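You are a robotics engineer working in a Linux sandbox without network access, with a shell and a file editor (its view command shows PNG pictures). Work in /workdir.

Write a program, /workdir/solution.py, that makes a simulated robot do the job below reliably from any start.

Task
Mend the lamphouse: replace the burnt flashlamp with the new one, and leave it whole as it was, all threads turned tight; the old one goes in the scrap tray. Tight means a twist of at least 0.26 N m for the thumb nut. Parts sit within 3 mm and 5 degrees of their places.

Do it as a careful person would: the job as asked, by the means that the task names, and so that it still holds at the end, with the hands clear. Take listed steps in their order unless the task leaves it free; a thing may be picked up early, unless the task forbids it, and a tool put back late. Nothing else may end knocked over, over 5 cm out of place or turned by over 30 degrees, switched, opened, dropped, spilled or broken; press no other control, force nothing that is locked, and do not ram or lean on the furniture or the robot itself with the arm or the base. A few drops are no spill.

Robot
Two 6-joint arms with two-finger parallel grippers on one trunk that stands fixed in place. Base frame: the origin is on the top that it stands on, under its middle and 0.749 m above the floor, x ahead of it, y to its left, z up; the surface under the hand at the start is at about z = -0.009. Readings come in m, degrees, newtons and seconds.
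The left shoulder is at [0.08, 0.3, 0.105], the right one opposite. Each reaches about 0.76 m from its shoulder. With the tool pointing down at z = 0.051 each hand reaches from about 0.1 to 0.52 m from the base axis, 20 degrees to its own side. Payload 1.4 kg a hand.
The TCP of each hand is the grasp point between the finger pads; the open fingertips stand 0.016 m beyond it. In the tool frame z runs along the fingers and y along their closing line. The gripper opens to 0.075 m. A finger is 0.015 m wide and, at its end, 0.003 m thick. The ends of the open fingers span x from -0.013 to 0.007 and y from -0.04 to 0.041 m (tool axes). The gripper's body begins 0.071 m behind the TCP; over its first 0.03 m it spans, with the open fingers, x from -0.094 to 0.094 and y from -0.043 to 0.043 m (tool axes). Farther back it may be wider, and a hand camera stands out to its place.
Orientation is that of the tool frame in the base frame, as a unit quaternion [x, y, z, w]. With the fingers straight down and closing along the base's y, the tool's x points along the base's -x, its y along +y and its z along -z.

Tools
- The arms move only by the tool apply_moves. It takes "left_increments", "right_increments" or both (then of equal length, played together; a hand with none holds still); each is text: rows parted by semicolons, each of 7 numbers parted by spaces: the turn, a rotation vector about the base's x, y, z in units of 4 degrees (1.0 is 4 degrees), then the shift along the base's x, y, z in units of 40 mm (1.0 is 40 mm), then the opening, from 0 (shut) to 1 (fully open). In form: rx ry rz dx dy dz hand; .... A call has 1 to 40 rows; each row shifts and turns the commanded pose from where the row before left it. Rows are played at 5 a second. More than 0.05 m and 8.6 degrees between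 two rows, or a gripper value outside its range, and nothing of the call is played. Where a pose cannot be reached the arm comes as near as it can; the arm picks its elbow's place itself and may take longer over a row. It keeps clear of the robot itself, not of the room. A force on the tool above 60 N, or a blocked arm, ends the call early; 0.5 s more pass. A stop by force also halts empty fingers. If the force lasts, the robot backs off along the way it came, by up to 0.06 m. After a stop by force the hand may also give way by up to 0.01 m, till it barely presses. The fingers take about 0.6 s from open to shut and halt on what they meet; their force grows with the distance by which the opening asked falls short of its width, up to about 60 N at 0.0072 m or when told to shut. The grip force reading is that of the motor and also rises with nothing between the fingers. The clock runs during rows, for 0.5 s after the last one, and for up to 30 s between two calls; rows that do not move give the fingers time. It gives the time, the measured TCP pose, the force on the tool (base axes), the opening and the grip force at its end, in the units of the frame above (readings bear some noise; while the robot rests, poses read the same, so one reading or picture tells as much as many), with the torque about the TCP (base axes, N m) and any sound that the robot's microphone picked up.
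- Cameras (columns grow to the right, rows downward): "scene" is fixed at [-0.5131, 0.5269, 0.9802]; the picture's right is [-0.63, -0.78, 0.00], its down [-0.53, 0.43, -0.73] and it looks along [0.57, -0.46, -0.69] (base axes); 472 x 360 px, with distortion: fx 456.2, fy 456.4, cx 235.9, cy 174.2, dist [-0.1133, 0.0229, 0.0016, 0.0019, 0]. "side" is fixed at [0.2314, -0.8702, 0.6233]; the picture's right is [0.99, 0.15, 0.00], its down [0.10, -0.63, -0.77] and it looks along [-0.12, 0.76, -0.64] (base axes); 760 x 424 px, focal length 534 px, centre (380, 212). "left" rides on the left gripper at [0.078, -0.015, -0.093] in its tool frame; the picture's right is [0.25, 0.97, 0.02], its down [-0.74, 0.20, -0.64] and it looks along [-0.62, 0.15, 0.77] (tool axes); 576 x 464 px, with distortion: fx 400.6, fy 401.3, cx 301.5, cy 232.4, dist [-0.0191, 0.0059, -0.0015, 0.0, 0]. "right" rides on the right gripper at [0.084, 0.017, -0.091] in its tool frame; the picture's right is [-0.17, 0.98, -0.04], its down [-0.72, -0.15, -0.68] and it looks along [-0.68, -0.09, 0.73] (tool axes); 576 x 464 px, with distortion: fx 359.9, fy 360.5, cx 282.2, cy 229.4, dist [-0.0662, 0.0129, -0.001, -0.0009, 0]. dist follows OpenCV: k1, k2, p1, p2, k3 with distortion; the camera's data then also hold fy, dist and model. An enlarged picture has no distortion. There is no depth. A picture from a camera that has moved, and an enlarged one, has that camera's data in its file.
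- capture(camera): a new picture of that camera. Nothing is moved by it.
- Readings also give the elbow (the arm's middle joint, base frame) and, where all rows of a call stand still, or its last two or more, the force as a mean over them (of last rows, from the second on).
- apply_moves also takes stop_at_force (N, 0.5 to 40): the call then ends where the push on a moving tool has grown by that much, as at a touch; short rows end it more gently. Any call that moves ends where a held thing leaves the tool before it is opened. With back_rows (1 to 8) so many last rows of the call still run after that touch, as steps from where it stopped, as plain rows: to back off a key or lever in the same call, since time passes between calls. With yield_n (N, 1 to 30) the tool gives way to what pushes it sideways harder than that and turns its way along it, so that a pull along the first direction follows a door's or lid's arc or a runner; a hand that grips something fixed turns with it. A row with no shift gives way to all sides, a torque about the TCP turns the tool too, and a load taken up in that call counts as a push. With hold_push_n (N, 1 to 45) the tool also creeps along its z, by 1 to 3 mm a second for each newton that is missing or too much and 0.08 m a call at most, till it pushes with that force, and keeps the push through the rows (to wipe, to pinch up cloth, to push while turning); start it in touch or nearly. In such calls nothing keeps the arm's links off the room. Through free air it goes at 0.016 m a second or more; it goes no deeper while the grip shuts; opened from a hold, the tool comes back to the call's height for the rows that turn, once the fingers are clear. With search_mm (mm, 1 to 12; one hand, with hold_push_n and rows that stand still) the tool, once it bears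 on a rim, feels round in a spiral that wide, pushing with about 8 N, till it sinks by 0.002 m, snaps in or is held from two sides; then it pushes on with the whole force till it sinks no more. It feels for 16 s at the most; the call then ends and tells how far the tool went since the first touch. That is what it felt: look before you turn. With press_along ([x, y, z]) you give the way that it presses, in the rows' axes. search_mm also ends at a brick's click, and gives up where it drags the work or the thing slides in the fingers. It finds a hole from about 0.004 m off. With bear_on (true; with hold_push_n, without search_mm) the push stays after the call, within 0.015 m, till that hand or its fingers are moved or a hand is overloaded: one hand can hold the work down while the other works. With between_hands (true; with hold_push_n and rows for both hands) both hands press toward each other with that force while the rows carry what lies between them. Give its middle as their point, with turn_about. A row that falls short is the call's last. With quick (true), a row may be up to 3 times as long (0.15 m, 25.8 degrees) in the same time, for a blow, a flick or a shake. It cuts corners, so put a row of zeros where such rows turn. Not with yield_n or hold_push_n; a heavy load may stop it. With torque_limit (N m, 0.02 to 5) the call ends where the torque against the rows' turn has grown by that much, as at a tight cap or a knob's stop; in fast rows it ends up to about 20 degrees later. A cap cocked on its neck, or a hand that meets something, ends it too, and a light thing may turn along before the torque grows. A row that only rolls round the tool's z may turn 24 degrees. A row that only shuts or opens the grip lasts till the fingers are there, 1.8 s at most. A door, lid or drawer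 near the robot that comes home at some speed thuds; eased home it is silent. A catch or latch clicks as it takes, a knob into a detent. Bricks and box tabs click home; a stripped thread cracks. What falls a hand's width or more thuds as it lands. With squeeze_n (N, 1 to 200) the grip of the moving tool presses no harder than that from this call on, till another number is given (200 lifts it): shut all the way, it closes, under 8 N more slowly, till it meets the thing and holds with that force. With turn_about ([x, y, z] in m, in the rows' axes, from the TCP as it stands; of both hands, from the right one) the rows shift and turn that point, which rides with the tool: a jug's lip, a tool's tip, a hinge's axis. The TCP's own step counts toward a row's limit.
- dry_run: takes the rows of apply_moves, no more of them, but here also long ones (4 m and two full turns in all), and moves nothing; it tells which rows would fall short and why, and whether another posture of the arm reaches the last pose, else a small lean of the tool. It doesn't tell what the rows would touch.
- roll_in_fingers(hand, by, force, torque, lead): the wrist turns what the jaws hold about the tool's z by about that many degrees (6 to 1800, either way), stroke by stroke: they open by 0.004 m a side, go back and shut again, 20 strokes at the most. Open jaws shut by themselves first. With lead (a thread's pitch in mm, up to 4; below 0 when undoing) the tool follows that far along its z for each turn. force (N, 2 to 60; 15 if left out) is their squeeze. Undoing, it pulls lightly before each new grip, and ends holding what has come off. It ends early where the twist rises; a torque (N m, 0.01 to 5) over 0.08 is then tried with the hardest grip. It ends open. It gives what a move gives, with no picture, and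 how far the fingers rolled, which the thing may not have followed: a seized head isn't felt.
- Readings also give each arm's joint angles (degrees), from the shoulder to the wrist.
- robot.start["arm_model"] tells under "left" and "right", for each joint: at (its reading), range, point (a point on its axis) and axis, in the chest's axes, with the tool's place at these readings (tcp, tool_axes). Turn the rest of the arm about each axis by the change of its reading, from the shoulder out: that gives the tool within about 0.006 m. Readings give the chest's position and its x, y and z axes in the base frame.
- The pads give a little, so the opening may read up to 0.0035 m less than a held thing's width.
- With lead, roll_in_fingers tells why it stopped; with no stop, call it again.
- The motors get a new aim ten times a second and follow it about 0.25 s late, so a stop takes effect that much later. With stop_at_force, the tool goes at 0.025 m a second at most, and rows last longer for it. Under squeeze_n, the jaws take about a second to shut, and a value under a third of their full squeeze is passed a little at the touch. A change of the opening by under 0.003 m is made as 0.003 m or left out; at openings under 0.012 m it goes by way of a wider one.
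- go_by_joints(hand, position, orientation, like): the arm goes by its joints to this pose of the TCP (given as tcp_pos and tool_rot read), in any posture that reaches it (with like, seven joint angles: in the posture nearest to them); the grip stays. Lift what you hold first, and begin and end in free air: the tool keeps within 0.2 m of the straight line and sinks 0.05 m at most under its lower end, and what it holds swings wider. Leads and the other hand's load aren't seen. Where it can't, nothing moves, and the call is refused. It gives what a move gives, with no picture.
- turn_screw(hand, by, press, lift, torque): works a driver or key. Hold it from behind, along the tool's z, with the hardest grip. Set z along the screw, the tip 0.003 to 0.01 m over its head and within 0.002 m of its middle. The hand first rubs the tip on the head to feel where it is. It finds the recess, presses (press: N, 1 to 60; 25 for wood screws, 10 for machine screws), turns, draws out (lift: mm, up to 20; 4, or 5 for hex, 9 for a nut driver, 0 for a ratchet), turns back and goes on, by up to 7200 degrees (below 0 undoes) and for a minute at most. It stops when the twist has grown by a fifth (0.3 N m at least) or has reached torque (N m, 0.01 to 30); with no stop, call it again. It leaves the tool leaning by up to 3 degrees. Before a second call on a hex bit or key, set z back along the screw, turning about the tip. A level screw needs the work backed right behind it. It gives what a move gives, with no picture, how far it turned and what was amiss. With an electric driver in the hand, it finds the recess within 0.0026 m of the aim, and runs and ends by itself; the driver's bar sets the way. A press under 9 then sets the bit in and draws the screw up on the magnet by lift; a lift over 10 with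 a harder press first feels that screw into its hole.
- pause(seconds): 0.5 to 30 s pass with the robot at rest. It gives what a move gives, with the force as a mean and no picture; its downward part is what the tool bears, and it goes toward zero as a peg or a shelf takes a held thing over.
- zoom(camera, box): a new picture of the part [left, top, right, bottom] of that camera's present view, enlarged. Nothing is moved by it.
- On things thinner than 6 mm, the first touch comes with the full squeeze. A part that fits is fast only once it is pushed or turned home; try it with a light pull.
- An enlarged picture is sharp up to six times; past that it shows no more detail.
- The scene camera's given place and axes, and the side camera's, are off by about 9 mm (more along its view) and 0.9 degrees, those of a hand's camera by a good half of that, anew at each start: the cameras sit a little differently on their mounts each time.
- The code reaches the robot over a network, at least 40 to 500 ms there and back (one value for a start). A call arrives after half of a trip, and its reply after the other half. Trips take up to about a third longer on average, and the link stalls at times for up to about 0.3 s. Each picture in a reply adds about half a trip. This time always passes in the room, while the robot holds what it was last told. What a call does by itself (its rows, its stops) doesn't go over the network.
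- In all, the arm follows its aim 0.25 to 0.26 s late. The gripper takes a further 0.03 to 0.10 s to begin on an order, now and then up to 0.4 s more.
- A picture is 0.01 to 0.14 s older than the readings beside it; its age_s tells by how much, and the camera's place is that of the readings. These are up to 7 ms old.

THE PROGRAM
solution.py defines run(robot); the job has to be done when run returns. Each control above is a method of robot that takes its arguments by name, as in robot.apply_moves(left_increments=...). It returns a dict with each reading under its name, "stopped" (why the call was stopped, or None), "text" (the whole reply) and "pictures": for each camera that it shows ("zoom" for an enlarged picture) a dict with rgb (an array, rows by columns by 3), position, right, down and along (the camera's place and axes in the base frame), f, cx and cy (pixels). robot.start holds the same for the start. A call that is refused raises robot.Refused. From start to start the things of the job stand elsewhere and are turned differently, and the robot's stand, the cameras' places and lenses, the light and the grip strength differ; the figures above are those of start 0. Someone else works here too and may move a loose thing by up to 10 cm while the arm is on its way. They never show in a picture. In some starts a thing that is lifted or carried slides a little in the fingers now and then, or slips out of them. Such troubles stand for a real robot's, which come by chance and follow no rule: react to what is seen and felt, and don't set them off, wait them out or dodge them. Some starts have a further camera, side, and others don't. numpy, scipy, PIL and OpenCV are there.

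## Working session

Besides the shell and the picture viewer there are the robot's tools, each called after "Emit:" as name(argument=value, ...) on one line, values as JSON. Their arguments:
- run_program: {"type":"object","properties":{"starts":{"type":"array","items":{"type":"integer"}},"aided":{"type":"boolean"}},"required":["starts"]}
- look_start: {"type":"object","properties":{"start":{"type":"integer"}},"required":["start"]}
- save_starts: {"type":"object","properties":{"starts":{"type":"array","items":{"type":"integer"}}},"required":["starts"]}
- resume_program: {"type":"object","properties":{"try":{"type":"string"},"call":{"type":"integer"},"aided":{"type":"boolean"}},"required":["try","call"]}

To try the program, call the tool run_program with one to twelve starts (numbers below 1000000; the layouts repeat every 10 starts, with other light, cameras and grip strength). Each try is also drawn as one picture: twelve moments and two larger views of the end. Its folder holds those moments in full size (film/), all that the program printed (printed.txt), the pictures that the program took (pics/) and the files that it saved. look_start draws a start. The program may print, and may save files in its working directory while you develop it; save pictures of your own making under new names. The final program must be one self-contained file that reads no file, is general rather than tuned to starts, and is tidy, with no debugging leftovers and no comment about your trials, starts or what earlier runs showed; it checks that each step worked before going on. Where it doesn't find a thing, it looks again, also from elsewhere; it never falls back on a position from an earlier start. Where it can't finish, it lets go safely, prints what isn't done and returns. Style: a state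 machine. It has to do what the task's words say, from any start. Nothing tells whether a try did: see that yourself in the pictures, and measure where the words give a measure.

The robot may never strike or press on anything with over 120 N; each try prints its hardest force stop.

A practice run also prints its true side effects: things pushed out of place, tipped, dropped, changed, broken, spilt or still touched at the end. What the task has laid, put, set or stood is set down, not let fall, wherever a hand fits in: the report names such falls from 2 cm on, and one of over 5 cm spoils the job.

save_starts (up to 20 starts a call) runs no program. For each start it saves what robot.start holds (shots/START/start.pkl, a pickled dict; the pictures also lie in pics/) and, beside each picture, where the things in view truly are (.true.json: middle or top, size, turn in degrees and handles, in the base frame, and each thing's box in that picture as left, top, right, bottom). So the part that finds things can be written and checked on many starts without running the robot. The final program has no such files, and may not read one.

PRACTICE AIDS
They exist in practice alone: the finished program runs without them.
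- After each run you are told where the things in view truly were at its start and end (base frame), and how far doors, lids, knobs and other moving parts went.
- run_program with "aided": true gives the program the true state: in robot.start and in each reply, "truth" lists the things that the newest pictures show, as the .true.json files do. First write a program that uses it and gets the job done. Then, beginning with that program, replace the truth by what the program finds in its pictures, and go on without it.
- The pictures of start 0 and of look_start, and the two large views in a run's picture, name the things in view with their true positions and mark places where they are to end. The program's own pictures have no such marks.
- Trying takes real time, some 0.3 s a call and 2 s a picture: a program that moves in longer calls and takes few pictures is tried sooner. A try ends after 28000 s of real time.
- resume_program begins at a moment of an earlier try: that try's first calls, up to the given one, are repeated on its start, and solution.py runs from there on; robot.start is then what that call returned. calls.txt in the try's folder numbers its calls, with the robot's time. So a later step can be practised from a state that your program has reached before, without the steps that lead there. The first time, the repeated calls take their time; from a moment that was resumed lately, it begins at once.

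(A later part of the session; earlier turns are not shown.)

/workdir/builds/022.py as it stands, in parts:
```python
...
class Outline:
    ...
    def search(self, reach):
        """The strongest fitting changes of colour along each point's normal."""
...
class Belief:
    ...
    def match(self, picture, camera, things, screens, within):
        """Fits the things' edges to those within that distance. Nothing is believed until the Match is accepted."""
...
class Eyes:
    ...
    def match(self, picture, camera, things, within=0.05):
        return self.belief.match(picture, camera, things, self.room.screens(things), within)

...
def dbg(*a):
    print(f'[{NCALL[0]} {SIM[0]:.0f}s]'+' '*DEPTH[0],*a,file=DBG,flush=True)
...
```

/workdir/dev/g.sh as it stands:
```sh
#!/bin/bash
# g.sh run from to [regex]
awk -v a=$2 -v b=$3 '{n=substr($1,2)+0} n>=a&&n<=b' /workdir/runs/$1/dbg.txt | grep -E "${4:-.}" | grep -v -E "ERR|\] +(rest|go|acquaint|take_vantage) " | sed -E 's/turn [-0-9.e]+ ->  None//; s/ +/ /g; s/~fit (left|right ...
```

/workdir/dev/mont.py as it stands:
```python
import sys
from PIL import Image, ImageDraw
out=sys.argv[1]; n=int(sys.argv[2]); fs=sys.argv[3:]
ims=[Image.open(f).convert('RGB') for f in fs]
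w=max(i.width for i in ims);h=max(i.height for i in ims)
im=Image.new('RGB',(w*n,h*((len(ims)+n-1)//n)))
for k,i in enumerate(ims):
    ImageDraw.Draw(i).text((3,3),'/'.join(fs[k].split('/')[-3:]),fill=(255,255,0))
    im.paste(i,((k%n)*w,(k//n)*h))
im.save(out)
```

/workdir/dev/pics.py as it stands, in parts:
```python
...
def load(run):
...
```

```bash
cd /workdir; W=170 dev/g.sh 022_start61 462 520 | head -70; cat dev/pics.py; python3 - <<'E'
import pickle,numpy as np
L=pickle.load(open('/workdir/runs/022_start61/log.pkl','rb'))
np.set_printoptions(precision=1,suppress=True,linewidth=200)
R=np.array([x.split() for x in L[480][1]['left_increments'].split(';')],float)
print(len(R)); print(np.c_[np.cumsum(R[:,2]*4),np.array(L[477][2]['left_tcp_pos'])*1000+np.cumsum(R[:,3:6]*40,0)])
for n in (474,475,476,477,480): print(n,{k[5:]:v for k,v in L[n][2].items() if k.startswith('left_') and 'elbow' not in k},L[n][2]['time_s'])
E
```

```text
[462] ~ 0.84 z=1.6 d=0.3mm/0.0 | house=0.85/112 hlamp=0.84/42
[462] ===== 9 fit the reflector hood failures 0 scale 0.927
[462] bring reflector_hood lamphouse
[462] pick L reflector_hood
[462] straddle L reflector_hood
[462] approach L reflector_hood
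[466] ~ 0.79 z=1.4 d=0.9mm/0.1 | hood=0.79/39
[468] ~ 0.85 z=0.9 d=0.4mm/0.1 | hood=0.85/44
[468] settle L -> [ 1.1 0.6 -0.4 -0.1 -0. -0.6]
[470] ~ 0.90 z=0.7 d=0.3mm/0.1 | hood=0.90/47
[474] settle L -> [ 0. 0.1 0.9 0. 0.2 -0. ]
[475] clasp L reflector_hood -> gap 31.1 of 31.2
[475] adopt L reflector_hood -> hold [ -8.5 0. -24.5 0. 0.1 0. ] q [ 62.1 10.6 118.9 49.3 93.7 -47.6]
[477] draw_up L 0.004 12 -> True push -4.6
[478] ~ 0.93 z=1.0 d=0.6mm/0.3 | hood=0.93/46
[478] place L lamphouse
[478] approach L lamphouse
[480] ! apply_moves {'stopped': 'stopped in row 9 (left hand): the held thing left the tool; the commanded pose is now the measured one', 'stopped in row 9 (left hand)': 
[480] TROUBLE the left hand was stopped: stopped in row 9 (left hand): the held thing left the tool; the commanded pose is now the measured one
[480] ===== 9 fit the reflector hood failures 1 scale 0.927
[480] seek L
[480] back_off L
[482] inspect L reflector_hood
[487] ~ 0.04 z=0.9 d=3.9mm/1.4 | hood=0.04/31
[487] ~ 0.04 z=1.3 d=2.1mm/2.8 | hood=0.04/32
[487] ~ 0.08 z=1.7 d=14.0mm/1.6 | hood=0.08/28
[491] ~ 0.05 z=0.8 d=5.9mm/2.7 | hood=0.05/33
[491] ~ 0.03 z=0.9 d=6.9mm/2.3 | hood=0.03/31
[491] ~ 0.07 z=1.4 d=12.1mm/9.9 | hood=0.07/30
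[491] find reflector_hood
[496] ~ 0.69 z=1.6 d=4.8mm/1.1 | hood=0.69/29
[496] ~ 0.39 z=0.5 d=19.7mm/2.3 | hood=0.39/26
[496] ~fit scene 0.64 z=0.4 d=22.6mm/0.9 | hood=0.64/30
[496] spot reflector_hood -> (array([236.5, 120.3, -11.2]), 66)
[496] inspect L reflector_hood
[500] ~ 0.47 z=3.3 d=4.1mm/0.5 | hood=0.47/37
[500] ~ 0.48 z=1.6 d=4.2mm/0.5 | hood=0.48/37
[500] ~ 0.49 z=1.5 d=4.6mm/0.4 | hood=0.49/37
[504] ~ 0.39 z=1.2 d=1.2mm/0.3 | hood=0.39/34
[504] ~ 0.50 z=2.3 d=6.8mm/0.2 | hood=0.50/33
[504] ~ 0.46 z=1.1 d=7.0mm/0.2 | hood=0.46/34
[509] spot reflector_hood -> 
[509] overview
[518] ~ 0.29 z=1.1 d=9.5mm/1.3 | hood=0.29/26
[518] ~ 0.08 z=0.7 d=10.2mm/6.4 | hood=0.08/21
[518] ~ 0.12 z=0.8 d=37.2mm/7.7 | hood=0.12/25
[518] ~fit scene 0.21 z=0.4 d=16.5mm/2.2 | hood=0.21/15
[518] ~fit scene 0.06 z=0.7 d=102.2mm/6.1 | hood=0.06/11
[518] spot reflector_hood -> 
# python3 dev/pics.py run ncols call... : montage of the program's pictures by my call number
import sys,glob,pickle,json,re,numpy as np,cv2
sys.path.insert(0,'/workdir/dev')
def load(run):
    run=glob.glob(f'/workdir/runs/{run}')[0]; L=pickle.load(open(run+'/log.pkl','rb'))
    fs=sorted(glob.glob(run+'/pics/*.png'),key=lambda f:int(re.search(r'/(\d+)_[a-z]+\.png',f).group(1)))
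    js=[json.load(open(f[:-3]+'json')) for f in fs]; k=0; first=int(re.match(r'\[(\d+)',open(run+'/dbg.txt').read()).group(1)); n0=0 if first<=5 else first; files={}
    for n,(name,kw,r) in enumerate(L):
        for c,d in (r.get('pictures') or {}).items():
            if not n: continue
            j=next((j for j in range(k,len(fs)) if fs[j].endswith(c+'.png') and np.allclose(js[j]['position'],d['position']) and js[j]['cx']==d['cx'] and js[j].get('age_s')==d.get('age_s')),None)
            if j is not None: files[n+n0]=fs[j]; k=j+1
    return run,L,files,n0
if __name__=='__main__':
    from viz import sheet
    run,L,files,n0=load(sys.argv[1]); ims=[]
    for n in map(int,sys.argv[3:]):
        n=min(files,key=lambda m:abs(m-n)); im=cv2.imread(files[n])[:,:,::-1].copy(); im=cv2.resize(im,(576,464)) if im.shape[1]>600 else im; cv2.putText(im,str(n),(3,14),0,.5,(255,255,0)); ims.append(im)
    sheet(ims,int(sys.argv[2]),'/workdir/view/m.png')
31
[[  0.2 227.1  87.1  43.1]
 [  0.4 228.6  93.7  58.7]
 [  0.7 229.3 101.   74.5]
 [  0.9 229.3 108.6  92.8]
 [  1.1 228.3 117.1 111. ]
 [  8.  226.4 127.7 112. ]
 [ 15.  223.9 137.7 112.8]
 [ 21.9 221.1 147.  113.4]
 [ 28.9 217.9 155.6 113.9]
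 [ 35.8 214.4 163.6 114.3]
 [ 42.8 210.7 170.9 114.5]
 [ 49.7 207.  177.5 114.5]
 [ 56.7 203.2 183.4 114.4]
 [ 63.7 199.4 188.7 114.2]
 [ 70.6 195.8 193.5 113.8]
 [ 77.6 192.3 197.7 113.3]
 [ 84.5 189.1 201.4 112.6]
 [ 91.5 186.1 204.7 111.8]
 [ 98.4 183.5 207.6 110.8]
 [105.4 181.2 210.2 109.7]
 [112.3 179.3 212.6 108.5]
 [119.3 177.8 214.8 107.2]
 [126.2 176.7 216.9 105.7]
 [133.2 175.9 219.  104.2]
 [140.1 175.6 221.1 102.5]
 [147.1 175.6 223.4 100.7]
 [154.  175.9 225.8  98.9]
 [161.  176.4 228.4  96.9]
 [167.9 177.3 231.3  94.8]
 [174.9 178.3 234.5  92.7]
 [174.9 178.3 234.5  92.7]]
474 {'tcp_pos': [0.2249, 0.0813, 0.0159], 'tool_rot': [0.817, 0.575, 0.032, 0.014], 'force': [-0.4, 0.1, -0.1], 'ft_torque': [0.0, 0.02, 0.01], 'finger_gap': 0.0462, 'grasp_force': 0.0, 'joint angles': [62.1, 10.6, 0.0, 119.1, 49.2, 93.8, -47.7]} 658.6
475 {'tcp_pos': [0.2249, 0.0809, 0.0164], 'tool_rot': [0.817, 0.576, 0.031, 0.014], 'force': [0.1, 0.3, -0.6], 'mean force': [0.47, 0.03, -0.01], 'ft_torque': [0.05, -0.01, -0.02], 'finger_gap': 0.0311, 'grasp_force': 35.0, 'joint angles': [62.1, 10.6, 0.0, 119.0, 49.2, 93.8, -47.6]} 660.4
476 {'tcp_pos': [0.2247, 0.0818, 0.0203], 'tool_rot': [0.817, 0.576, 0.032, 0.009], 'force': [0.4, -0.6, -2.3], 'ft_torque': [0.0, 0.0, 0.01], 'finger_gap': 0.0311, 'grasp_force': 34.9, 'joint angles': [62.1, 10.5, 0.0, 118.2, 50.7, 93.8, -47.6]} 661.7
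477 {'tcp_pos': [0.225, 0.0814, 0.0276], 'tool_rot': [0.817, 0.576, 0.031, 0.014], 'force': [0.2, -0.1, -1.4], 'ft_torque': [0.02, 0.03, 0.01], 'finger_gap': 0.0311, 'grasp_force': 35.0, 'joint angles': [62.1, 9.5, 0.0, 117.5, 51.9, 93.8, -47.6]} 663.0
480 {'tcp_pos': [0.2198, 0.147, 0.1197], 'tool_rot': [0.67, 0.743, 0.007, 0.0], 'force': [0.1, 0.0, -0.2], 'ft_torque': [0.01, -0.02, 0.03], 'finger_gap': 0.0, 'grasp_force': 0.0, 'joint angles': [50.6, -3.4, 0.0, 109.2, 74.3, 90.7, -33.5]} 667.1
```

```bash
cd /workdir; cat > /tmp/a.py <<'E'
import glob,re
for run in sorted(glob.glob('/workdir/runs/01[5-8]*')+glob.glob('/workdir/runs/02[02]*')):
    held=None; out=[]; k=0; t0=0; tot=0
    for l in open(run+'/dbg.txt'):
        m=re.match(r'\[(\d+) (\d+)s\] *(\S+) (.*)',l)
        if not m: continue
        n,t,w,rest=m.groups()
        if w=='adopt': held=rest.split()[1]; k=0; t0=int(t)
        elif w in('release','seek') and held: held=None; tot+=int(t)-t0
        elif w=='touch_down': k=-99
        elif w=='~fit' and held:
            g=re.search(r'(\S+) z=(\S+) d=(\S+)mm/(\S+) \| (\w+)=\S+$',rest)
            if g and held.endswith(g.group(5)):
                k+=1
                if k>1 and (float(g.group(3))>2.5 or float(g.group(4))>2.5 or float(g.group(1))<.55): out.append(f'{n}:{held[-5:]} {g.group(1)} {g.group(3)}/{g.group(4)}')
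    if out: print(run[14:],tot,*out[:6])
E
python3 /tmp/a.py; ls -d runs/01[3-8]* runs/02[02]* | sed 's/.*start//' | sort -nu | tr '\n' ' '; cat dev/slip.py
```

```text
015_start34 267 209:plate 0.32 0.3/0.5 209:plate 0.72 4.4/6.4 209:plate 0.71 4.4/6.4
017_start34 329 583:plate 0.43 0.1/1.1 583:plate 0.80 2.3/3.5
018_start42 319 330:_hood 0.47 0.5/0.1 330:_hood 0.50 0.5/0.2 474:_hood 0.53 0.1/0.4 474:_hood 0.51 0.2/0.3 474:_hood 0.51 0.2/0.3
018_start43 245 323:_hood 0.44 0.3/0.8 323:_hood 0.85 4.9/1.9 471:plate 0.44 0.1/0.1 471:plate 0.44 0.1/0.1 471:plate 0.43 0.1/0.1
018_start44 370 507:plate 0.92 1.1/3.8
018_start45 246 363:hlamp 0.75 2.4/7.5 363:hlamp 0.75 2.4/7.5 366:hlamp 0.62 12.3/6.1
018_start47 282 334:_hood 0.17 0.7/0.9 334:_hood 0.47 1.4/2.4 334:_hood 0.50 2.3/2.9
018_start48 248 393:hlamp 0.83 1.3/3.4
018_start49 257 246:plate 0.87 2.1/3.8
020_start50 227 308:_hood 0.49 0.5/0.7 308:_hood 0.94 1.0/4.1
020_start51 222 501:plate 0.51 0.8/0.9 501:plate 0.96 1.3/3.9
020_start52 271 314:_hood 0.53 0.1/0.4 490:plate 0.54 0.3/0.9 490:plate 0.95 2.0/4.6
020_start56 243 383:hlamp 0.84 3.3/4.4 385:hlamp 0.84 2.0/5.2 388:hlamp 0.99 1.7/4.7
020_start57 262 317:_hood 0.91 10.4/2.9 475:plate 0.44 0.3/0.7 475:plate 0.93 0.5/3.1 515:b_nut 0.99 2.7/2.0 605:b_nut 0.99 2.9/1.2
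020_start62 261 453:plate 0.50 0.1/0.1 453:plate 0.50 0.1/0.1 453:plate 0.50 0.1/0.1
022_start62 263 340:_hood 0.33 0.6/0.6 340:_hood 0.88 3.3/5.7 509:plate 0.48 0.1/0.1 509:plate 0.50 0.2/0.1 509:plate 0.45 0.1/0.1
022_start63 277 295:plate 0.37 0.2/0.3 295:plate 0.45 0.3/0.2 295:plate 0.46 0.3/0.2 507:plate 0.46 0.6/0.2 507:plate 0.46 0.6/0.2
022_start64 285 296:_hood 0.39 0.2/0.4 296:_hood 0.98 4.0/0.7 387:hlamp 0.80 1.0/3.9
022_start65 489 393:hlamp 0.77 1.1/4.7 700:plate 0.50 0.5/1.4 700:plate 0.86 1.7/3.5
022_start66 263 281:plate 0.49 0.3/0.6 505:plate 0.34 0.2/0.4 505:plate 0.89 0.8/3.7 546:b_nut 0.03 0.3/0.3 546:b_nut 0.99 3.6/2.6
022_start69 290 261:plate 0.35 0.5/0.3 261:plate 0.35 0.5/0.3 435:plate 0.31 0.1/0.1 435:plate 0.31 0.2/0.2 435:plate 0.31 0.2/0.2 437:plate 0.33 0.1/0.2
022_start70 264 460:plate 0.54 0.1/0.1 460:plate 0.54 0.2/0.1 460:plate 0.54 0.2/0.1
0 1 2 3 4 5 6 7 8 9 10 11 12 15 17 20 25 34 37 40 41 42 43 44 45 46 47 48 49 50 51 52 53 54 55 56 57 58 59 60 61 62 63 64 65 66 67 68 69 70 _sv=Job.survey
def _sv2(self): _sv(self); self.room.slippery=True
Job.survey=_sv2
```

```bash
cd /workdir; rm -f view/m.png; R=runs/022_start61; python3 dev/mont.py view/m.png 3 $R/o0478l.jpg $R/o0487l.jpg $R/o0500l.jpg; cat src/20_solids.py | head -120
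```

```text
# ----------------------------------------------------------------------------- shapes of things

ROOM, DARK, ORANGE, GOLD, BLUE, RED, PLAIN, HAND = range(8)


class Solid:
    """Convex pieces and points along their edges. Measures are given in millimetres."""

    def __init__(self):
        self.pieces = []
        self.rods = []
        self.corners = np.zeros((0, 3))
        self.edges = np.zeros((0, 16))

    def hull(self, corners, stuff):
        corners = np.array(corners, float) * MM
        planes = np.unique(ConvexHull(corners).equations.round(7), axis=0)
        self.pieces.append((planes, stuff))
        self.corners = np.vstack([self.corners, corners])
        return self

    def edge(self, points, tangent, face_a, face_b, stuff, weight, pitch):
        """Rows of point, tangent, the two faces' normals, stuff, weight, pitch and edge number."""
        rows = np.zeros((len(points), 16))
        rows[:, 0:3], rows[:, 3:6], rows[:, 6:9], rows[:, 9:12] = points * MM, tangent, face_a, face_b
        rows[:, 12:] = stuff, weight, pitch * MM, len(self.edges)
        if weight:
            self.edges = np.vstack([self.edges, rows])

    def line(self, a, b, face_a, face_b, stuff, weight=1.0):
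        a, b = np.array(a, float), np.array(b, float)
        length = norm(b - a)
        at = np.arange(0.6, length - 0.5, 0.7)[:, None]
        self.edge(a + at * unit(b - a), unit(b - a), face_a, face_b, stuff, weight, 0.7)

    def box(self, x, y, z, stuff, weight=1.0, foot=0.0):
        """A box between the given limits; foot weighs its four lowest edges."""
        span = np.sort(np.array([x, y, z], float))
        for along in range(3):
            i, j = [k for k in range(3) if k != along]
            for si in (0, 1):
                for sj in (0, 1):
                    ends = np.zeros((2, 3))
                    ends[:, along], ends[:, i], ends[:, j] = span[along], span[i, si], span[j, sj]
                    self.line(*ends, np.eye(3)[i] * (2 * si - 1), np.eye(3)[j] * (2 * sj - 1), stuff,
                              weight * (foot if j == 2 and not sj else 1))
        return self.hull([(a, b, c) for a in x for b in y for c in z], stuff)

    def taper(self, low, high, stuff, weight=1.0, end=0.0):
        """The piece between two four-cornered sections; end weighs the edges of the first one."""
        low, high = np.array(low, float), np.array(high, float)
        middle = (low + high).mean(0) / 2
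        sides = unit(np.cross(np.roll(high, -1, 0) - low, high - np.roll(low, -1, 0)))
        sides *= np.sign(((low - middle) * sides).sum(1))[:, None]
        cap = unit(np.cross(low[2] - low[0], low[3] - low[1]))
        cap *= np.sign((low[0] - middle) @ cap)
        for k in range(4):
            self.line(low[k], high[k], sides[k - 1], sides[k], stuff, weight)
            self.line(low[k - 1], low[k], sides[k - 1], cap, stuff, weight * end)
        return self.hull(np.vstack([low, high]), stuff)

    @staticmethod
    def spokes(axis, count):
        angle = np.arange(count)[:, None] * 2 * np.pi / count
        first = np.roll(axis, 1)
        return np.cos(angle) * first + np.sin(angle) * np.cross(axis, first)

    def ring(self, centre, axis, radius, stuff, weight=1.0, hole=False, bevel=0.0):
        out = self.spokes(axis, int(2 * np.pi * radius / 0.5))
        self.edge(np.add(centre, radius * out), np.cross(axis, out), unit(axis + bevel * out),
                  axis if hole else out, stuff, weight, 0.5)
        return self

    def rod(self, a, b, radius, stuff, weight=1.0, rims=(1.0, 1.0), bevel=0.0):
        a, b = np.array(a, float), np.array(b, float)
        axis = unit(b - a)
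        self.ring(a, -axis, radius, stuff, weight * rims[0])
        self.ring(b, axis, radius, stuff, weight * rims[1], bevel=bevel)
        self.rods.append((a * MM, b * MM, radius * MM, stuff, weight))
        out = radius * self.spokes(axis, 16)
        return self.hull(np.vstack([a + out, b + out]), stuff)

    def edges_from(self, eye):
        """All edge rows, with the outlines that the rods have for an eye at this place."""
        found = [self.edges]
        for a, b, radius, stuff, weight in self.rods:
            axis = unit(b - a)
            across = (eye - a) - axis * ((eye - a) @ axis)
            cos = radius / max(norm(across), 1e-9)
            if cos >= 1 or not weight:
                continue
            at = np.arange(0.6 * MM, norm(b - a) - 0.5 * MM, 0.5 * MM)[:, None]
            for side in (-1, 1):
                out = cos * unit(across) + side * np.sqrt(1 - cos ** 2) * np.cross(axis, unit(across))
                lean = 0.05 * unit(across - radius * out)
                rows = np.zeros((len(at), 16))
                rows[:, 0:3], rows[:, 3:6] = a + at * axis + radius * out, axis
                rows[:, 6:9], rows[:, 9:12] = out + lean, out - lean
                rows[:, 12:] = stuff, weight, 0.5 * MM, len(self.edges) + len(found)
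                found.append(rows)
        return np.vstack(found)

    def bounds(self):
        return self.corners.min(0), self.corners.max(0)

    def frame(self, step=0.015):
        """Points around the lower and the upper rim of the bounding box."""
        low, high = self.bounds()
        x, y = [np.linspace(low[k], high[k], int((high[k] - low[k]) / step) + 2) for k in (0, 1)]
        z = low[2], high[2]
        return np.hstack([combinations(x, y[[0, -1]], z), combinations(x[[0, -1]], y[1:-1], z)]).T

    def hit(self, eye, rays):
        """How far each ray from the eye goes till it meets this solid, and the stuff it meets."""
        nearest, met = np.full(len(rays), np.inf), np.full(len(rays), ROOM)
        walls = (np.array(self.bounds())[:, None] - eye) / (rays + 1e-12)
        near = np.flatnonzero(walls.min(0).max(1, initial=0) < walls.max(0).min(1))
        for planes, stuff in self.pieces if len(near) else ():
            slope = rays[near] @ planes[:, :3].T + 1e-12
            reach = -(planes[:, :3] @ eye + planes[:, 3]) / slope
```

View /workdir/view/m.png

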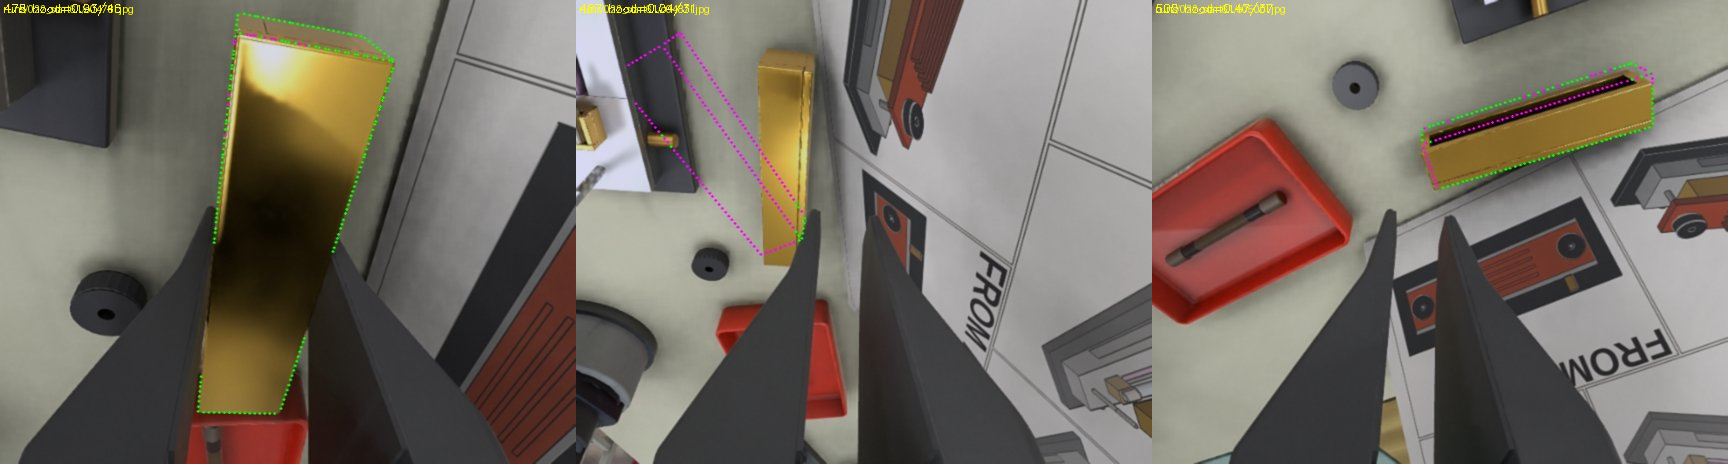

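```bash
cd /workdir && wc -l src/*.py && ls runs | tail -30
```

```text
   118 src/10_geometry.py
   137 src/20_solids.py
   153 src/25_shapes.py
   173 src/30_vision.py
   206 src/40_belief.py
   253 src/50_arm.py
    91 src/55_view.py
   177 src/60_room.py
   184 src/70_eyes.py
   338 src/80_hands.py
   197 src/85_spanner.py
   169 src/90_job.py
  2196 total
019_start41
019_start44
019_start46
019_start47
019_start49
020_start50
020_start51
020_start52
020_start53
020_start54
020_start55
020_start56
020_start57
020_start58
020_start59
020_start60
020_start62
021_start4
022_start53
022_start60
022_start61
022_start62
022_start63
022_start64
022_start65
022_start66
022_start67
022_start68
022_start69
022_start70
```

```bash
cd /workdir && cat src/10_geometry.py src/20_solids.py src/25_shapes.py
```

```text
import cv2
import numpy as np
from scipy import ndimage
from scipy.sparse.csgraph import dijkstra
from scipy.spatial import ConvexHull
from scipy.spatial.distance import cdist
from scipy.spatial.transform import Rotation

MM = 0.001
DEG = np.pi / 180
TURN = 2 * np.pi
EX, EY, EZ = np.eye(3)


class Trouble(Exception):
    """A step did not work out."""


# ----------------------------------------------------------------------------- rigid motions
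# Poses are 4 x 4 matrices. These functions also take stacks of their arguments.

def rot(v):
    v = np.asarray(v, float)
    return Rotation.from_rotvec(v.reshape(-1, 3)).as_matrix().reshape(v.shape + (3,))


def rotvec(R):
    w = np.stack([R[..., 2, 1] - R[..., 1, 2], R[..., 0, 2] - R[..., 2, 0], R[..., 1, 0] - R[..., 0, 1]], -1)
    return unit(w) * np.arctan2(norm(w), R[..., 0, 0] + R[..., 1, 1] + R[..., 2, 2] - 1)[..., None]


def pose(p=(0, 0, 0), R=np.eye(3)):
    T = np.zeros(np.broadcast_shapes(np.shape(p)[:-1], R.shape[:-2]) + (4, 4))
    T[..., :3, :3], T[..., :3, 3], T[..., 3, 3] = R, p, 1
    return T


def inv(T):
    R = T[..., :3, :3].swapaxes(-1, -2)
    return pose(-(R @ T[..., :3, 3:])[..., 0], R)


def nudge(d):
    """The pose that shifts by d[:3] and turns by d[3:]."""
    return pose(d[..., :3], rot(d[..., 3:]))


def offset(A, B):
    """The d for which A @ nudge(d) is B."""
    D = inv(A) @ B
    return np.concatenate([D[..., :3, 3], rotvec(D)], -1)


def apply(T, points):
    return np.asarray(points) @ T[..., :3, :3].swapaxes(-1, -2) + (T[..., None, :3, 3] if T.ndim > 2 else T[:3, 3])


def spin(axis, angle):
    return pose(R=rot(np.multiply.outer(angle, axis)))


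def flat(p, yaw):
    return pose(p) @ spin(EZ, yaw)


def downward(p, yaw):
    """A tool pose that points down, with its camera toward yaw."""
    return flat(p, yaw) @ spin(EX, np.pi)


def raised(T, height):
    return pose(np.multiply.outer(height, EZ)) @ T


def spun_like(T, axis, model):
    """T, turned about its own axis so that it lies as much like the model as it can."""
    first = np.roll(axis, 1)
    second, D = np.cross(axis, first), (inv(T) @ model)[:3, :3]
    return T @ spin(axis, np.arctan2(second @ D @ first - first @ D @ second, first @ D @ first + second @ D @ second))


def between(A, B, shift, turn=7 * DEG):
    """Poses along the straight way from A to B, without A."""
    d = offset(A, B)
    count = int(max(norm(d[:3]) / shift, norm(d[3:]) / turn)) + 1
    return A @ nudge(np.outer(np.arange(1, count + 1) / count, d))


def bearing(v):
    return np.arctan2(v[..., 1], v[..., 0])


def wrap(angle, period=TURN):
    return (angle + period / 2) % period - period / 2


def norm(v):
    return np.linalg.norm(v, axis=-1)


def unit(v):
    return v / (norm(v)[..., None] + 1e-30)


def ramp(x, low, high):
    return np.clip((x - low) / (high - low), 0, 1)


def combinations(*choices):
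    """One column for each list of choices, with a row for every way to combine them."""
    return [grid.ravel() for grid in np.meshgrid(*choices, indexing="ij")]


def spread(shift, turn):
    """Six standard deviations from millimetres and degrees, each one number or three."""
    return np.concatenate([np.ones(3) * shift * MM, np.ones(3) * turn * DEG])


# ----------------------------------------------------------------------------- shapes of things

ROOM, DARK, ORANGE, GOLD, BLUE, RED, PLAIN, HAND = range(8)


class Solid:
    """Convex pieces and points along their edges. Measures are given in millimetres."""

    def __init__(self):
        self.pieces = []
        self.rods = []
        self.corners = np.zeros((0, 3))
        self.edges = np.zeros((0, 16))

    def hull(self, corners, stuff):
        corners = np.array(corners, float) * MM
        planes = np.unique(ConvexHull(corners).equations.round(7), axis=0)
        self.pieces.append((planes, stuff))
        self.corners = np.vstack([self.corners, corners])
        return self

    def edge(self, points, tangent, face_a, face_b, stuff, weight, pitch):
        """Rows of point, tangent, the two faces' normals, stuff, weight, pitch and edge number."""
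        rows = np.zeros((len(points), 16))
        rows[:, 0:3], rows[:, 3:6], rows[:, 6:9], rows[:, 9:12] = points * MM, tangent, face_a, face_b
        rows[:, 12:] = stuff, weight, pitch * MM, len(self.edges)
        if weight:
            self.edges = np.vstack([self.edges, rows])

    def line(self, a, b, face_a, face_b, stuff, weight=1.0):
        a, b = np.array(a, float), np.array(b, float)
        length = norm(b - a)
        at = np.arange(0.6, length - 0.5, 0.7)[:, None]
        self.edge(a + at * unit(b - a), unit(b - a), face_a, face_b, stuff, weight, 0.7)

    def box(self, x, y, z, stuff, weight=1.0, foot=0.0):
        """A box between the given limits; foot weighs its four lowest edges."""
        span = np.sort(np.array([x, y, z], float))
        for along in range(3):
            i, j = [k for k in range(3) if k != along]
            for si in (0, 1):
                for sj in (0, 1):
                    ends = np.zeros((2, 3))
                    ends[:, along], ends[:, i], ends[:, j] = span[along], span[i, si], span[j, sj]
                    self.line(*ends, np.eye(3)[i] * (2 * si - 1), np.eye(3)[j] * (2 * sj - 1), stuff,
                              weight * (foot if j == 2 and not sj else 1))
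        return self.hull([(a, b, c) for a in x for b in y for c in z], stuff)

    def taper(self, low, high, stuff, weight=1.0, end=0.0):
        """The piece between two four-cornered sections; end weighs the edges of the first one."""
        low, high = np.array(low, float), np.array(high, float)
        middle = (low + high).mean(0) / 2
        sides = unit(np.cross(np.roll(high, -1, 0) - low, high - np.roll(low, -1, 0)))
        sides *= np.sign(((low - middle) * sides).sum(1))[:, None]
        cap = unit(np.cross(low[2] - low[0], low[3] - low[1]))
        cap *= np.sign((low[0] - middle) @ cap)
        for k in range(4):
            self.line(low[k], high[k], sides[k - 1], sides[k], stuff, weight)
            self.line(low[k - 1], low[k], sides[k - 1], cap, stuff, weight * end)
        return self.hull(np.vstack([low, high]), stuff)

    @staticmethod
    def spokes(axis, count):
        angle = np.arange(count)[:, None] * 2 * np.pi / count
        first = np.roll(axis, 1)
        return np.cos(angle) * first + np.sin(angle) * np.cross(axis, first)

    def ring(self, centre, axis, radius, stuff, weight=1.0, hole=False, bevel=0.0):
        out = self.spokes(axis, int(2 * np.pi * radius / 0.5))
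        self.edge(np.add(centre, radius * out), np.cross(axis, out), unit(axis + bevel * out),
                  axis if hole else out, stuff, weight, 0.5)
        return self

    def rod(self, a, b, radius, stuff, weight=1.0, rims=(1.0, 1.0), bevel=0.0):
        a, b = np.array(a, float), np.array(b, float)
        axis = unit(b - a)
        self.ring(a, -axis, radius, stuff, weight * rims[0])
        self.ring(b, axis, radius, stuff, weight * rims[1], bevel=bevel)
        self.rods.append((a * MM, b * MM, radius * MM, stuff, weight))
        out = radius * self.spokes(axis, 16)
        return self.hull(np.vstack([a + out, b + out]), stuff)

    def edges_from(self, eye):
        """All edge rows, with the outlines that the rods have for an eye at this place."""
        found = [self.edges]
        for a, b, radius, stuff, weight in self.rods:
            axis = unit(b - a)
            across = (eye - a) - axis * ((eye - a) @ axis)
            cos = radius / max(norm(across), 1e-9)
            if cos >= 1 or not weight:
                continue
            at = np.arange(0.6 * MM, norm(b - a) - 0.5 * MM, 0.5 * MM)[:, None]
            for side in (-1, 1):
                out = cos * unit(across) + side * np.sqrt(1 - cos ** 2) * np.cross(axis, unit(across))
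                lean = 0.05 * unit(across - radius * out)
                rows = np.zeros((len(at), 16))
                rows[:, 0:3], rows[:, 3:6] = a + at * axis + radius * out, axis
                rows[:, 6:9], rows[:, 9:12] = out + lean, out - lean
                rows[:, 12:] = stuff, weight, 0.5 * MM, len(self.edges) + len(found)
                found.append(rows)
        return np.vstack(found)

    def bounds(self):
        return self.corners.min(0), self.corners.max(0)

    def frame(self, step=0.015):
        """Points around the lower and the upper rim of the bounding box."""
        low, high = self.bounds()
        x, y = [np.linspace(low[k], high[k], int((high[k] - low[k]) / step) + 2) for k in (0, 1)]
        z = low[2], high[2]
        return np.hstack([combinations(x, y[[0, -1]], z), combinations(x[[0, -1]], y[1:-1], z)]).T

    def hit(self, eye, rays):
        """How far each ray from the eye goes till it meets this solid, and the stuff it meets."""
        nearest, met = np.full(len(rays), np.inf), np.full(len(rays), ROOM)
        walls = (np.array(self.bounds())[:, None] - eye) / (rays + 1e-12)
        near = np.flatnonzero(walls.min(0).max(1, initial=0) < walls.max(0).min(1))
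        for planes, stuff in self.pieces if len(near) else ():
            slope = rays[near] @ planes[:, :3].T + 1e-12
            reach = -(planes[:, :3] @ eye + planes[:, 3]) / slope
            enter = np.where(slope < 0, reach, 0).max(1, initial=0)
            first = (enter < np.where(slope > 0, reach, np.inf).min(1)) & (enter < nearest[near])
            nearest[near[first]], met[near[first]] = enter[first], stuff
        return nearest, met

    def distance(self, points):
        """At least how far points are from this solid; below zero inside it."""
        low, high = self.bounds()
        distance = norm(np.maximum(np.maximum(low - points, points - high), 0))
        near = distance < 0.09
        if near.any():
            close = points[near].T
            least = np.min([(planes[:, :3] @ close + planes[:, 3:]).max(0) for planes, _ in self.pieces], 0)
            distance[near] = np.where(distance[near] > 0, np.maximum(least, distance[near]), least)
        return distance


# Measures of the lamphouse at scale 1, in metres. A part's frame lies under its middle, with x along
# its length; a lamp's frame lies on its axis.
STUD_X = 0.085
STUD_TOP = 0.0813
LAMP_Z = 0.048
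HOOD_Z = 0.034
PLATE_Z = 0.062
NUT_Z = 0.070
CRADLE_Z = 0.020
TRAY_Z = 0.011
PITCH = 0.001
THREAD = 0.0055


def pockets(solid, x, y, z, stuff):
    """Adds the two pockets that take a lamp's caps."""
    for end in (-1, 1):
        solid.box((end * x[0], end * x[2]), (-y[1], y[1]), z[:2], stuff, 0.5, foot=1)
        solid.box((end * x[1], end * x[2]), (-y[1], y[1]), z[1:], stuff, 0.5)
        for side in (-1, 1):
            solid.box((end * x[0], end * x[1]), (side * y[0], side * y[1]), z[1:], stuff, 0.5)
    return solid


def body_shape():
    body = Solid().box((-115, 115), (-44.8, 44.8), (0.5, 11.5), DARK, foot=0.3)
    body.box((-100, 100), (-26, 26), (11.5, 34), PLAIN)
    for end in (-1, 1):
        body.rod((end * 85, 0, 34), (end * 85, 0, 80.3), 3, PLAIN, 0.6, rims=(0, 0))
        body.ring((end * 85, 0, 81.3), EZ, 2, PLAIN, hole=True)
        body.rod((end * 70, 26, 20.2), (end * 70, 41.4, 20.2), 4.25, GOLD, rims=(0, 1))
        body.line((-40, end * 6.1, 34), (40, end * 6.1, 34), EZ, EZ, PLAIN, 0.5)
        body.line((end * 39.7, -26, 34), (end * 39.7, 26, 34), EZ, EZ, PLAIN, 0.5)
    return pockets(body, (45.25, 60.95, 63.9), (6.65, 9.3), (34, 42.5, 49), GOLD)


def cradle_shape():
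    cradle = Solid().box((-70, 70), (-23.9, 23.9), (0.5, 4.8), BLUE, foot=0.3)
    return pockets(cradle, (46.1, 62.1, 66), (7.05, 10.9), (4.8, 14, 20), BLUE)


def lamp_shape():
    lamp = Solid().rod((-42, 0, 0), (42, 0, 0), 5, PLAIN, 0.6, rims=(0, 0))
    for end in (-1, 1):
        lamp.rod((end * 42.9, 0, 0), (end * 58.9, 0, 0), 5.9, PLAIN, bevel=1).ring((end * 60, 0, 0), end * EX, 5, PLAIN)
    return lamp


def hood_shape():
    return Solid().box((-71, 71), (-16.85, 16.85), (0, 27.8), GOLD, foot=0.3)


def plate_shape():
    plate = Solid().box((-100, 100), (-21.9, 21.9), (0.3, 8), ORANGE, foot=0.7)
    for y in (-13.5, -4.5, 4.5, 13.5):
        plate.box((-45, 45), (y - 1.35, y + 1.35), (8, 18), ORANGE, 0.4)
    for x in (-85, 85):
        plate.ring((x, 0, 8), EZ, 3.9, PLAIN, hole=True)
    return plate


def nut_shape():
    nut = Solid().rod((0, 0, 5.9), (0, 0, 16), 13.7, DARK).rod((0, 0, 0), (0, 0, 5.9), 7, DARK, 0.3, rims=(1, 0))
    return nut.ring((0, 0, 16.3), EZ, 3.1, DARK, hole=True)


def tray_shape():
    tray = Solid().box((-87, 87), (-47.5, 47.5), (0, 3), RED, 0)
    for side in (-1, 1):
        tray.box((side * 83, side * 87), (-47.5, 47.5), (0, 27), RED, 0)
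        tray.box((-87, 87), (side * 43.5, side * 47.5), (0, 27), RED, 0)
        for z, face, weight in ((27, EZ, 0.6), (1, -EZ, 0.2)):
            tray.line((-78, side * 47.5, z), (78, side * 47.5, z), face, side * EY, RED, weight)
            tray.line((side * 87, -39, z), (side * 87, 39, z), face, side * EX, RED, weight)
    return tray


# The leaflet is an A3 sheet on a stand. LEAFLET_INK tells how dark its print is, in squares of 15 mm.
LEAFLET_LEAN = 28 * DEG
LEAFLET_INK = """
    ..11212..1222121221.........
    .222322112221222221.........
    .2...1231.....3....214...12.
    .1...122...1..2...1122...11.
    ............................
    .........1.....131....542...
    .142....1221...2454...24651.
    .465431134321.23323..23333..
    ...2563...2331..23331.23423.
    .........................2..
    11....1...........111....1..
    23...481.........122312222..
    11...11..52.................
    ..1......57752....111111111.
    ..2.....24667753.1767777767.
    .14433.167655663.1776666677.
    .34333...147754441766777677.
    ..13432.....2575..233333333.
    .....1...........1..........
    ............................
"""


def on_leaflet(across, up):
    return np.stack(np.broadcast_arrays(across, up * np.sin(LEAFLET_LEAN) - 96.5, up * np.cos(LEAFLET_LEAN) + 1), -1)


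def leaflet_shape():
    face = np.array([0, -np.cos(LEAFLET_LEAN), np.sin(LEAFLET_LEAN)])
    leaflet = Solid().hull([corner for x in (-210, 210)
                            for corner in (on_leaflet(x, 0), on_leaflet(x, 297), (x, 96.5, 0))], PLAIN)
    for left, right, low, high in ((-210, 210, 0, 297), (-201, 201, 7, 267), (-101.5, 52, 7, 138), (58, 195.5, 38, 92)):
        corners = on_leaflet(np.array([left, right, right, left]), np.array([low, low, high, high]))
        for k in range(4):
            leaflet.line(corners[k - 1], corners[k], face, face, PLAIN, 0.3)
    return leaflet


def stand_shape():
    """The robot's own mast and the feet of its arms, in the base frame."""
    stand = Solid().rod((0, 0, -10), (0, 0, 50), 55, HAND, 0).rod((0, 0, 50), (0, 0, 115), 50, HAND, 0)
    stand.hull([(x + back, y, z) for x in (-24, 32) for y in (-28, 28) for back, z in ((0, 90), (-170, 600))], HAND)
    for y in (-300, 300):
        stand.box((22, 98), (y - 102, y + 102), (-10, 26), HAND, 0).rod((60, y, 26), (60, y, 140), 42, HAND, 0)
    return stand


def finger_shape(gap):
    """Both fingers and the rail above them, in the tool's frame."""
    sections = [(16, 7.4, -2.5, -0.83, 1.65, 0), (14, 7.7, -5.8, -0.83, 2.08, 0),
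                (-11, 8.5, -27.3, -0.2, 6.32, 0.44), (-51.2, 9.6, -64.3, 2.92, 22.94, 1.43)]
    fingers, half = Solid(), gap / 2 / MM
    for side in (-1, 1):
        end, tip, waist, root = [[(front, side * (half + inner), z), (front - bevel, side * (half + outer), z),
                                  (back, side * (half + outer), z), (back, side * (half + inner), z)]
                                 for z, front, back, inner, outer, bevel in sections]
        fingers.taper(end, tip, HAND, end=1).taper(tip, waist, HAND).taper(waist, root, HAND, 0.5)
        fingers.box((-105, 10.6), (side * half, side * (half + 24)), (-61, -51), HAND, 0)
    return fingers.box((-95, 9), (-45, 45), (-80, -55), HAND, 0)


def hand_balls(gap, camera_y):
    """Rows of centre and radius of balls that cover a hand, in the tool's frame."""
    half = gap / 2 / MM
    finger = [(3, 1, 17, 3.2), (-7, 1, 15, 3.2), (3, 1, 6, 5), (-10, 1, 6, 5), (3, 3, -8, 6), (-10, 3, -8, 6),
              (-22, 3, -8, 6), (0, 7, -28, 10), (-20, 7, -28, 10), (-38, 7, -28, 10),
              (-2, 12, -56, 17), (-32, 12, -56, 17), (-62, 12, -56, 17), (-93, 12, -58, 17)]
    balls = [(x, side * (half + y), z, radius) for side in (-1, 1) for x, y, z, radius in finger]
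    balls += [(x, y, -80, 28) for x in (-75, -42, -10) for y in (-22, 22)]
    balls += [(-44, 0, -120, 40), (-44, 0, -160, 40), (35, camera_y / MM / 2, -115, 20), (88, camera_y / MM, -102, 24)]
    return np.array(balls) * MM
```

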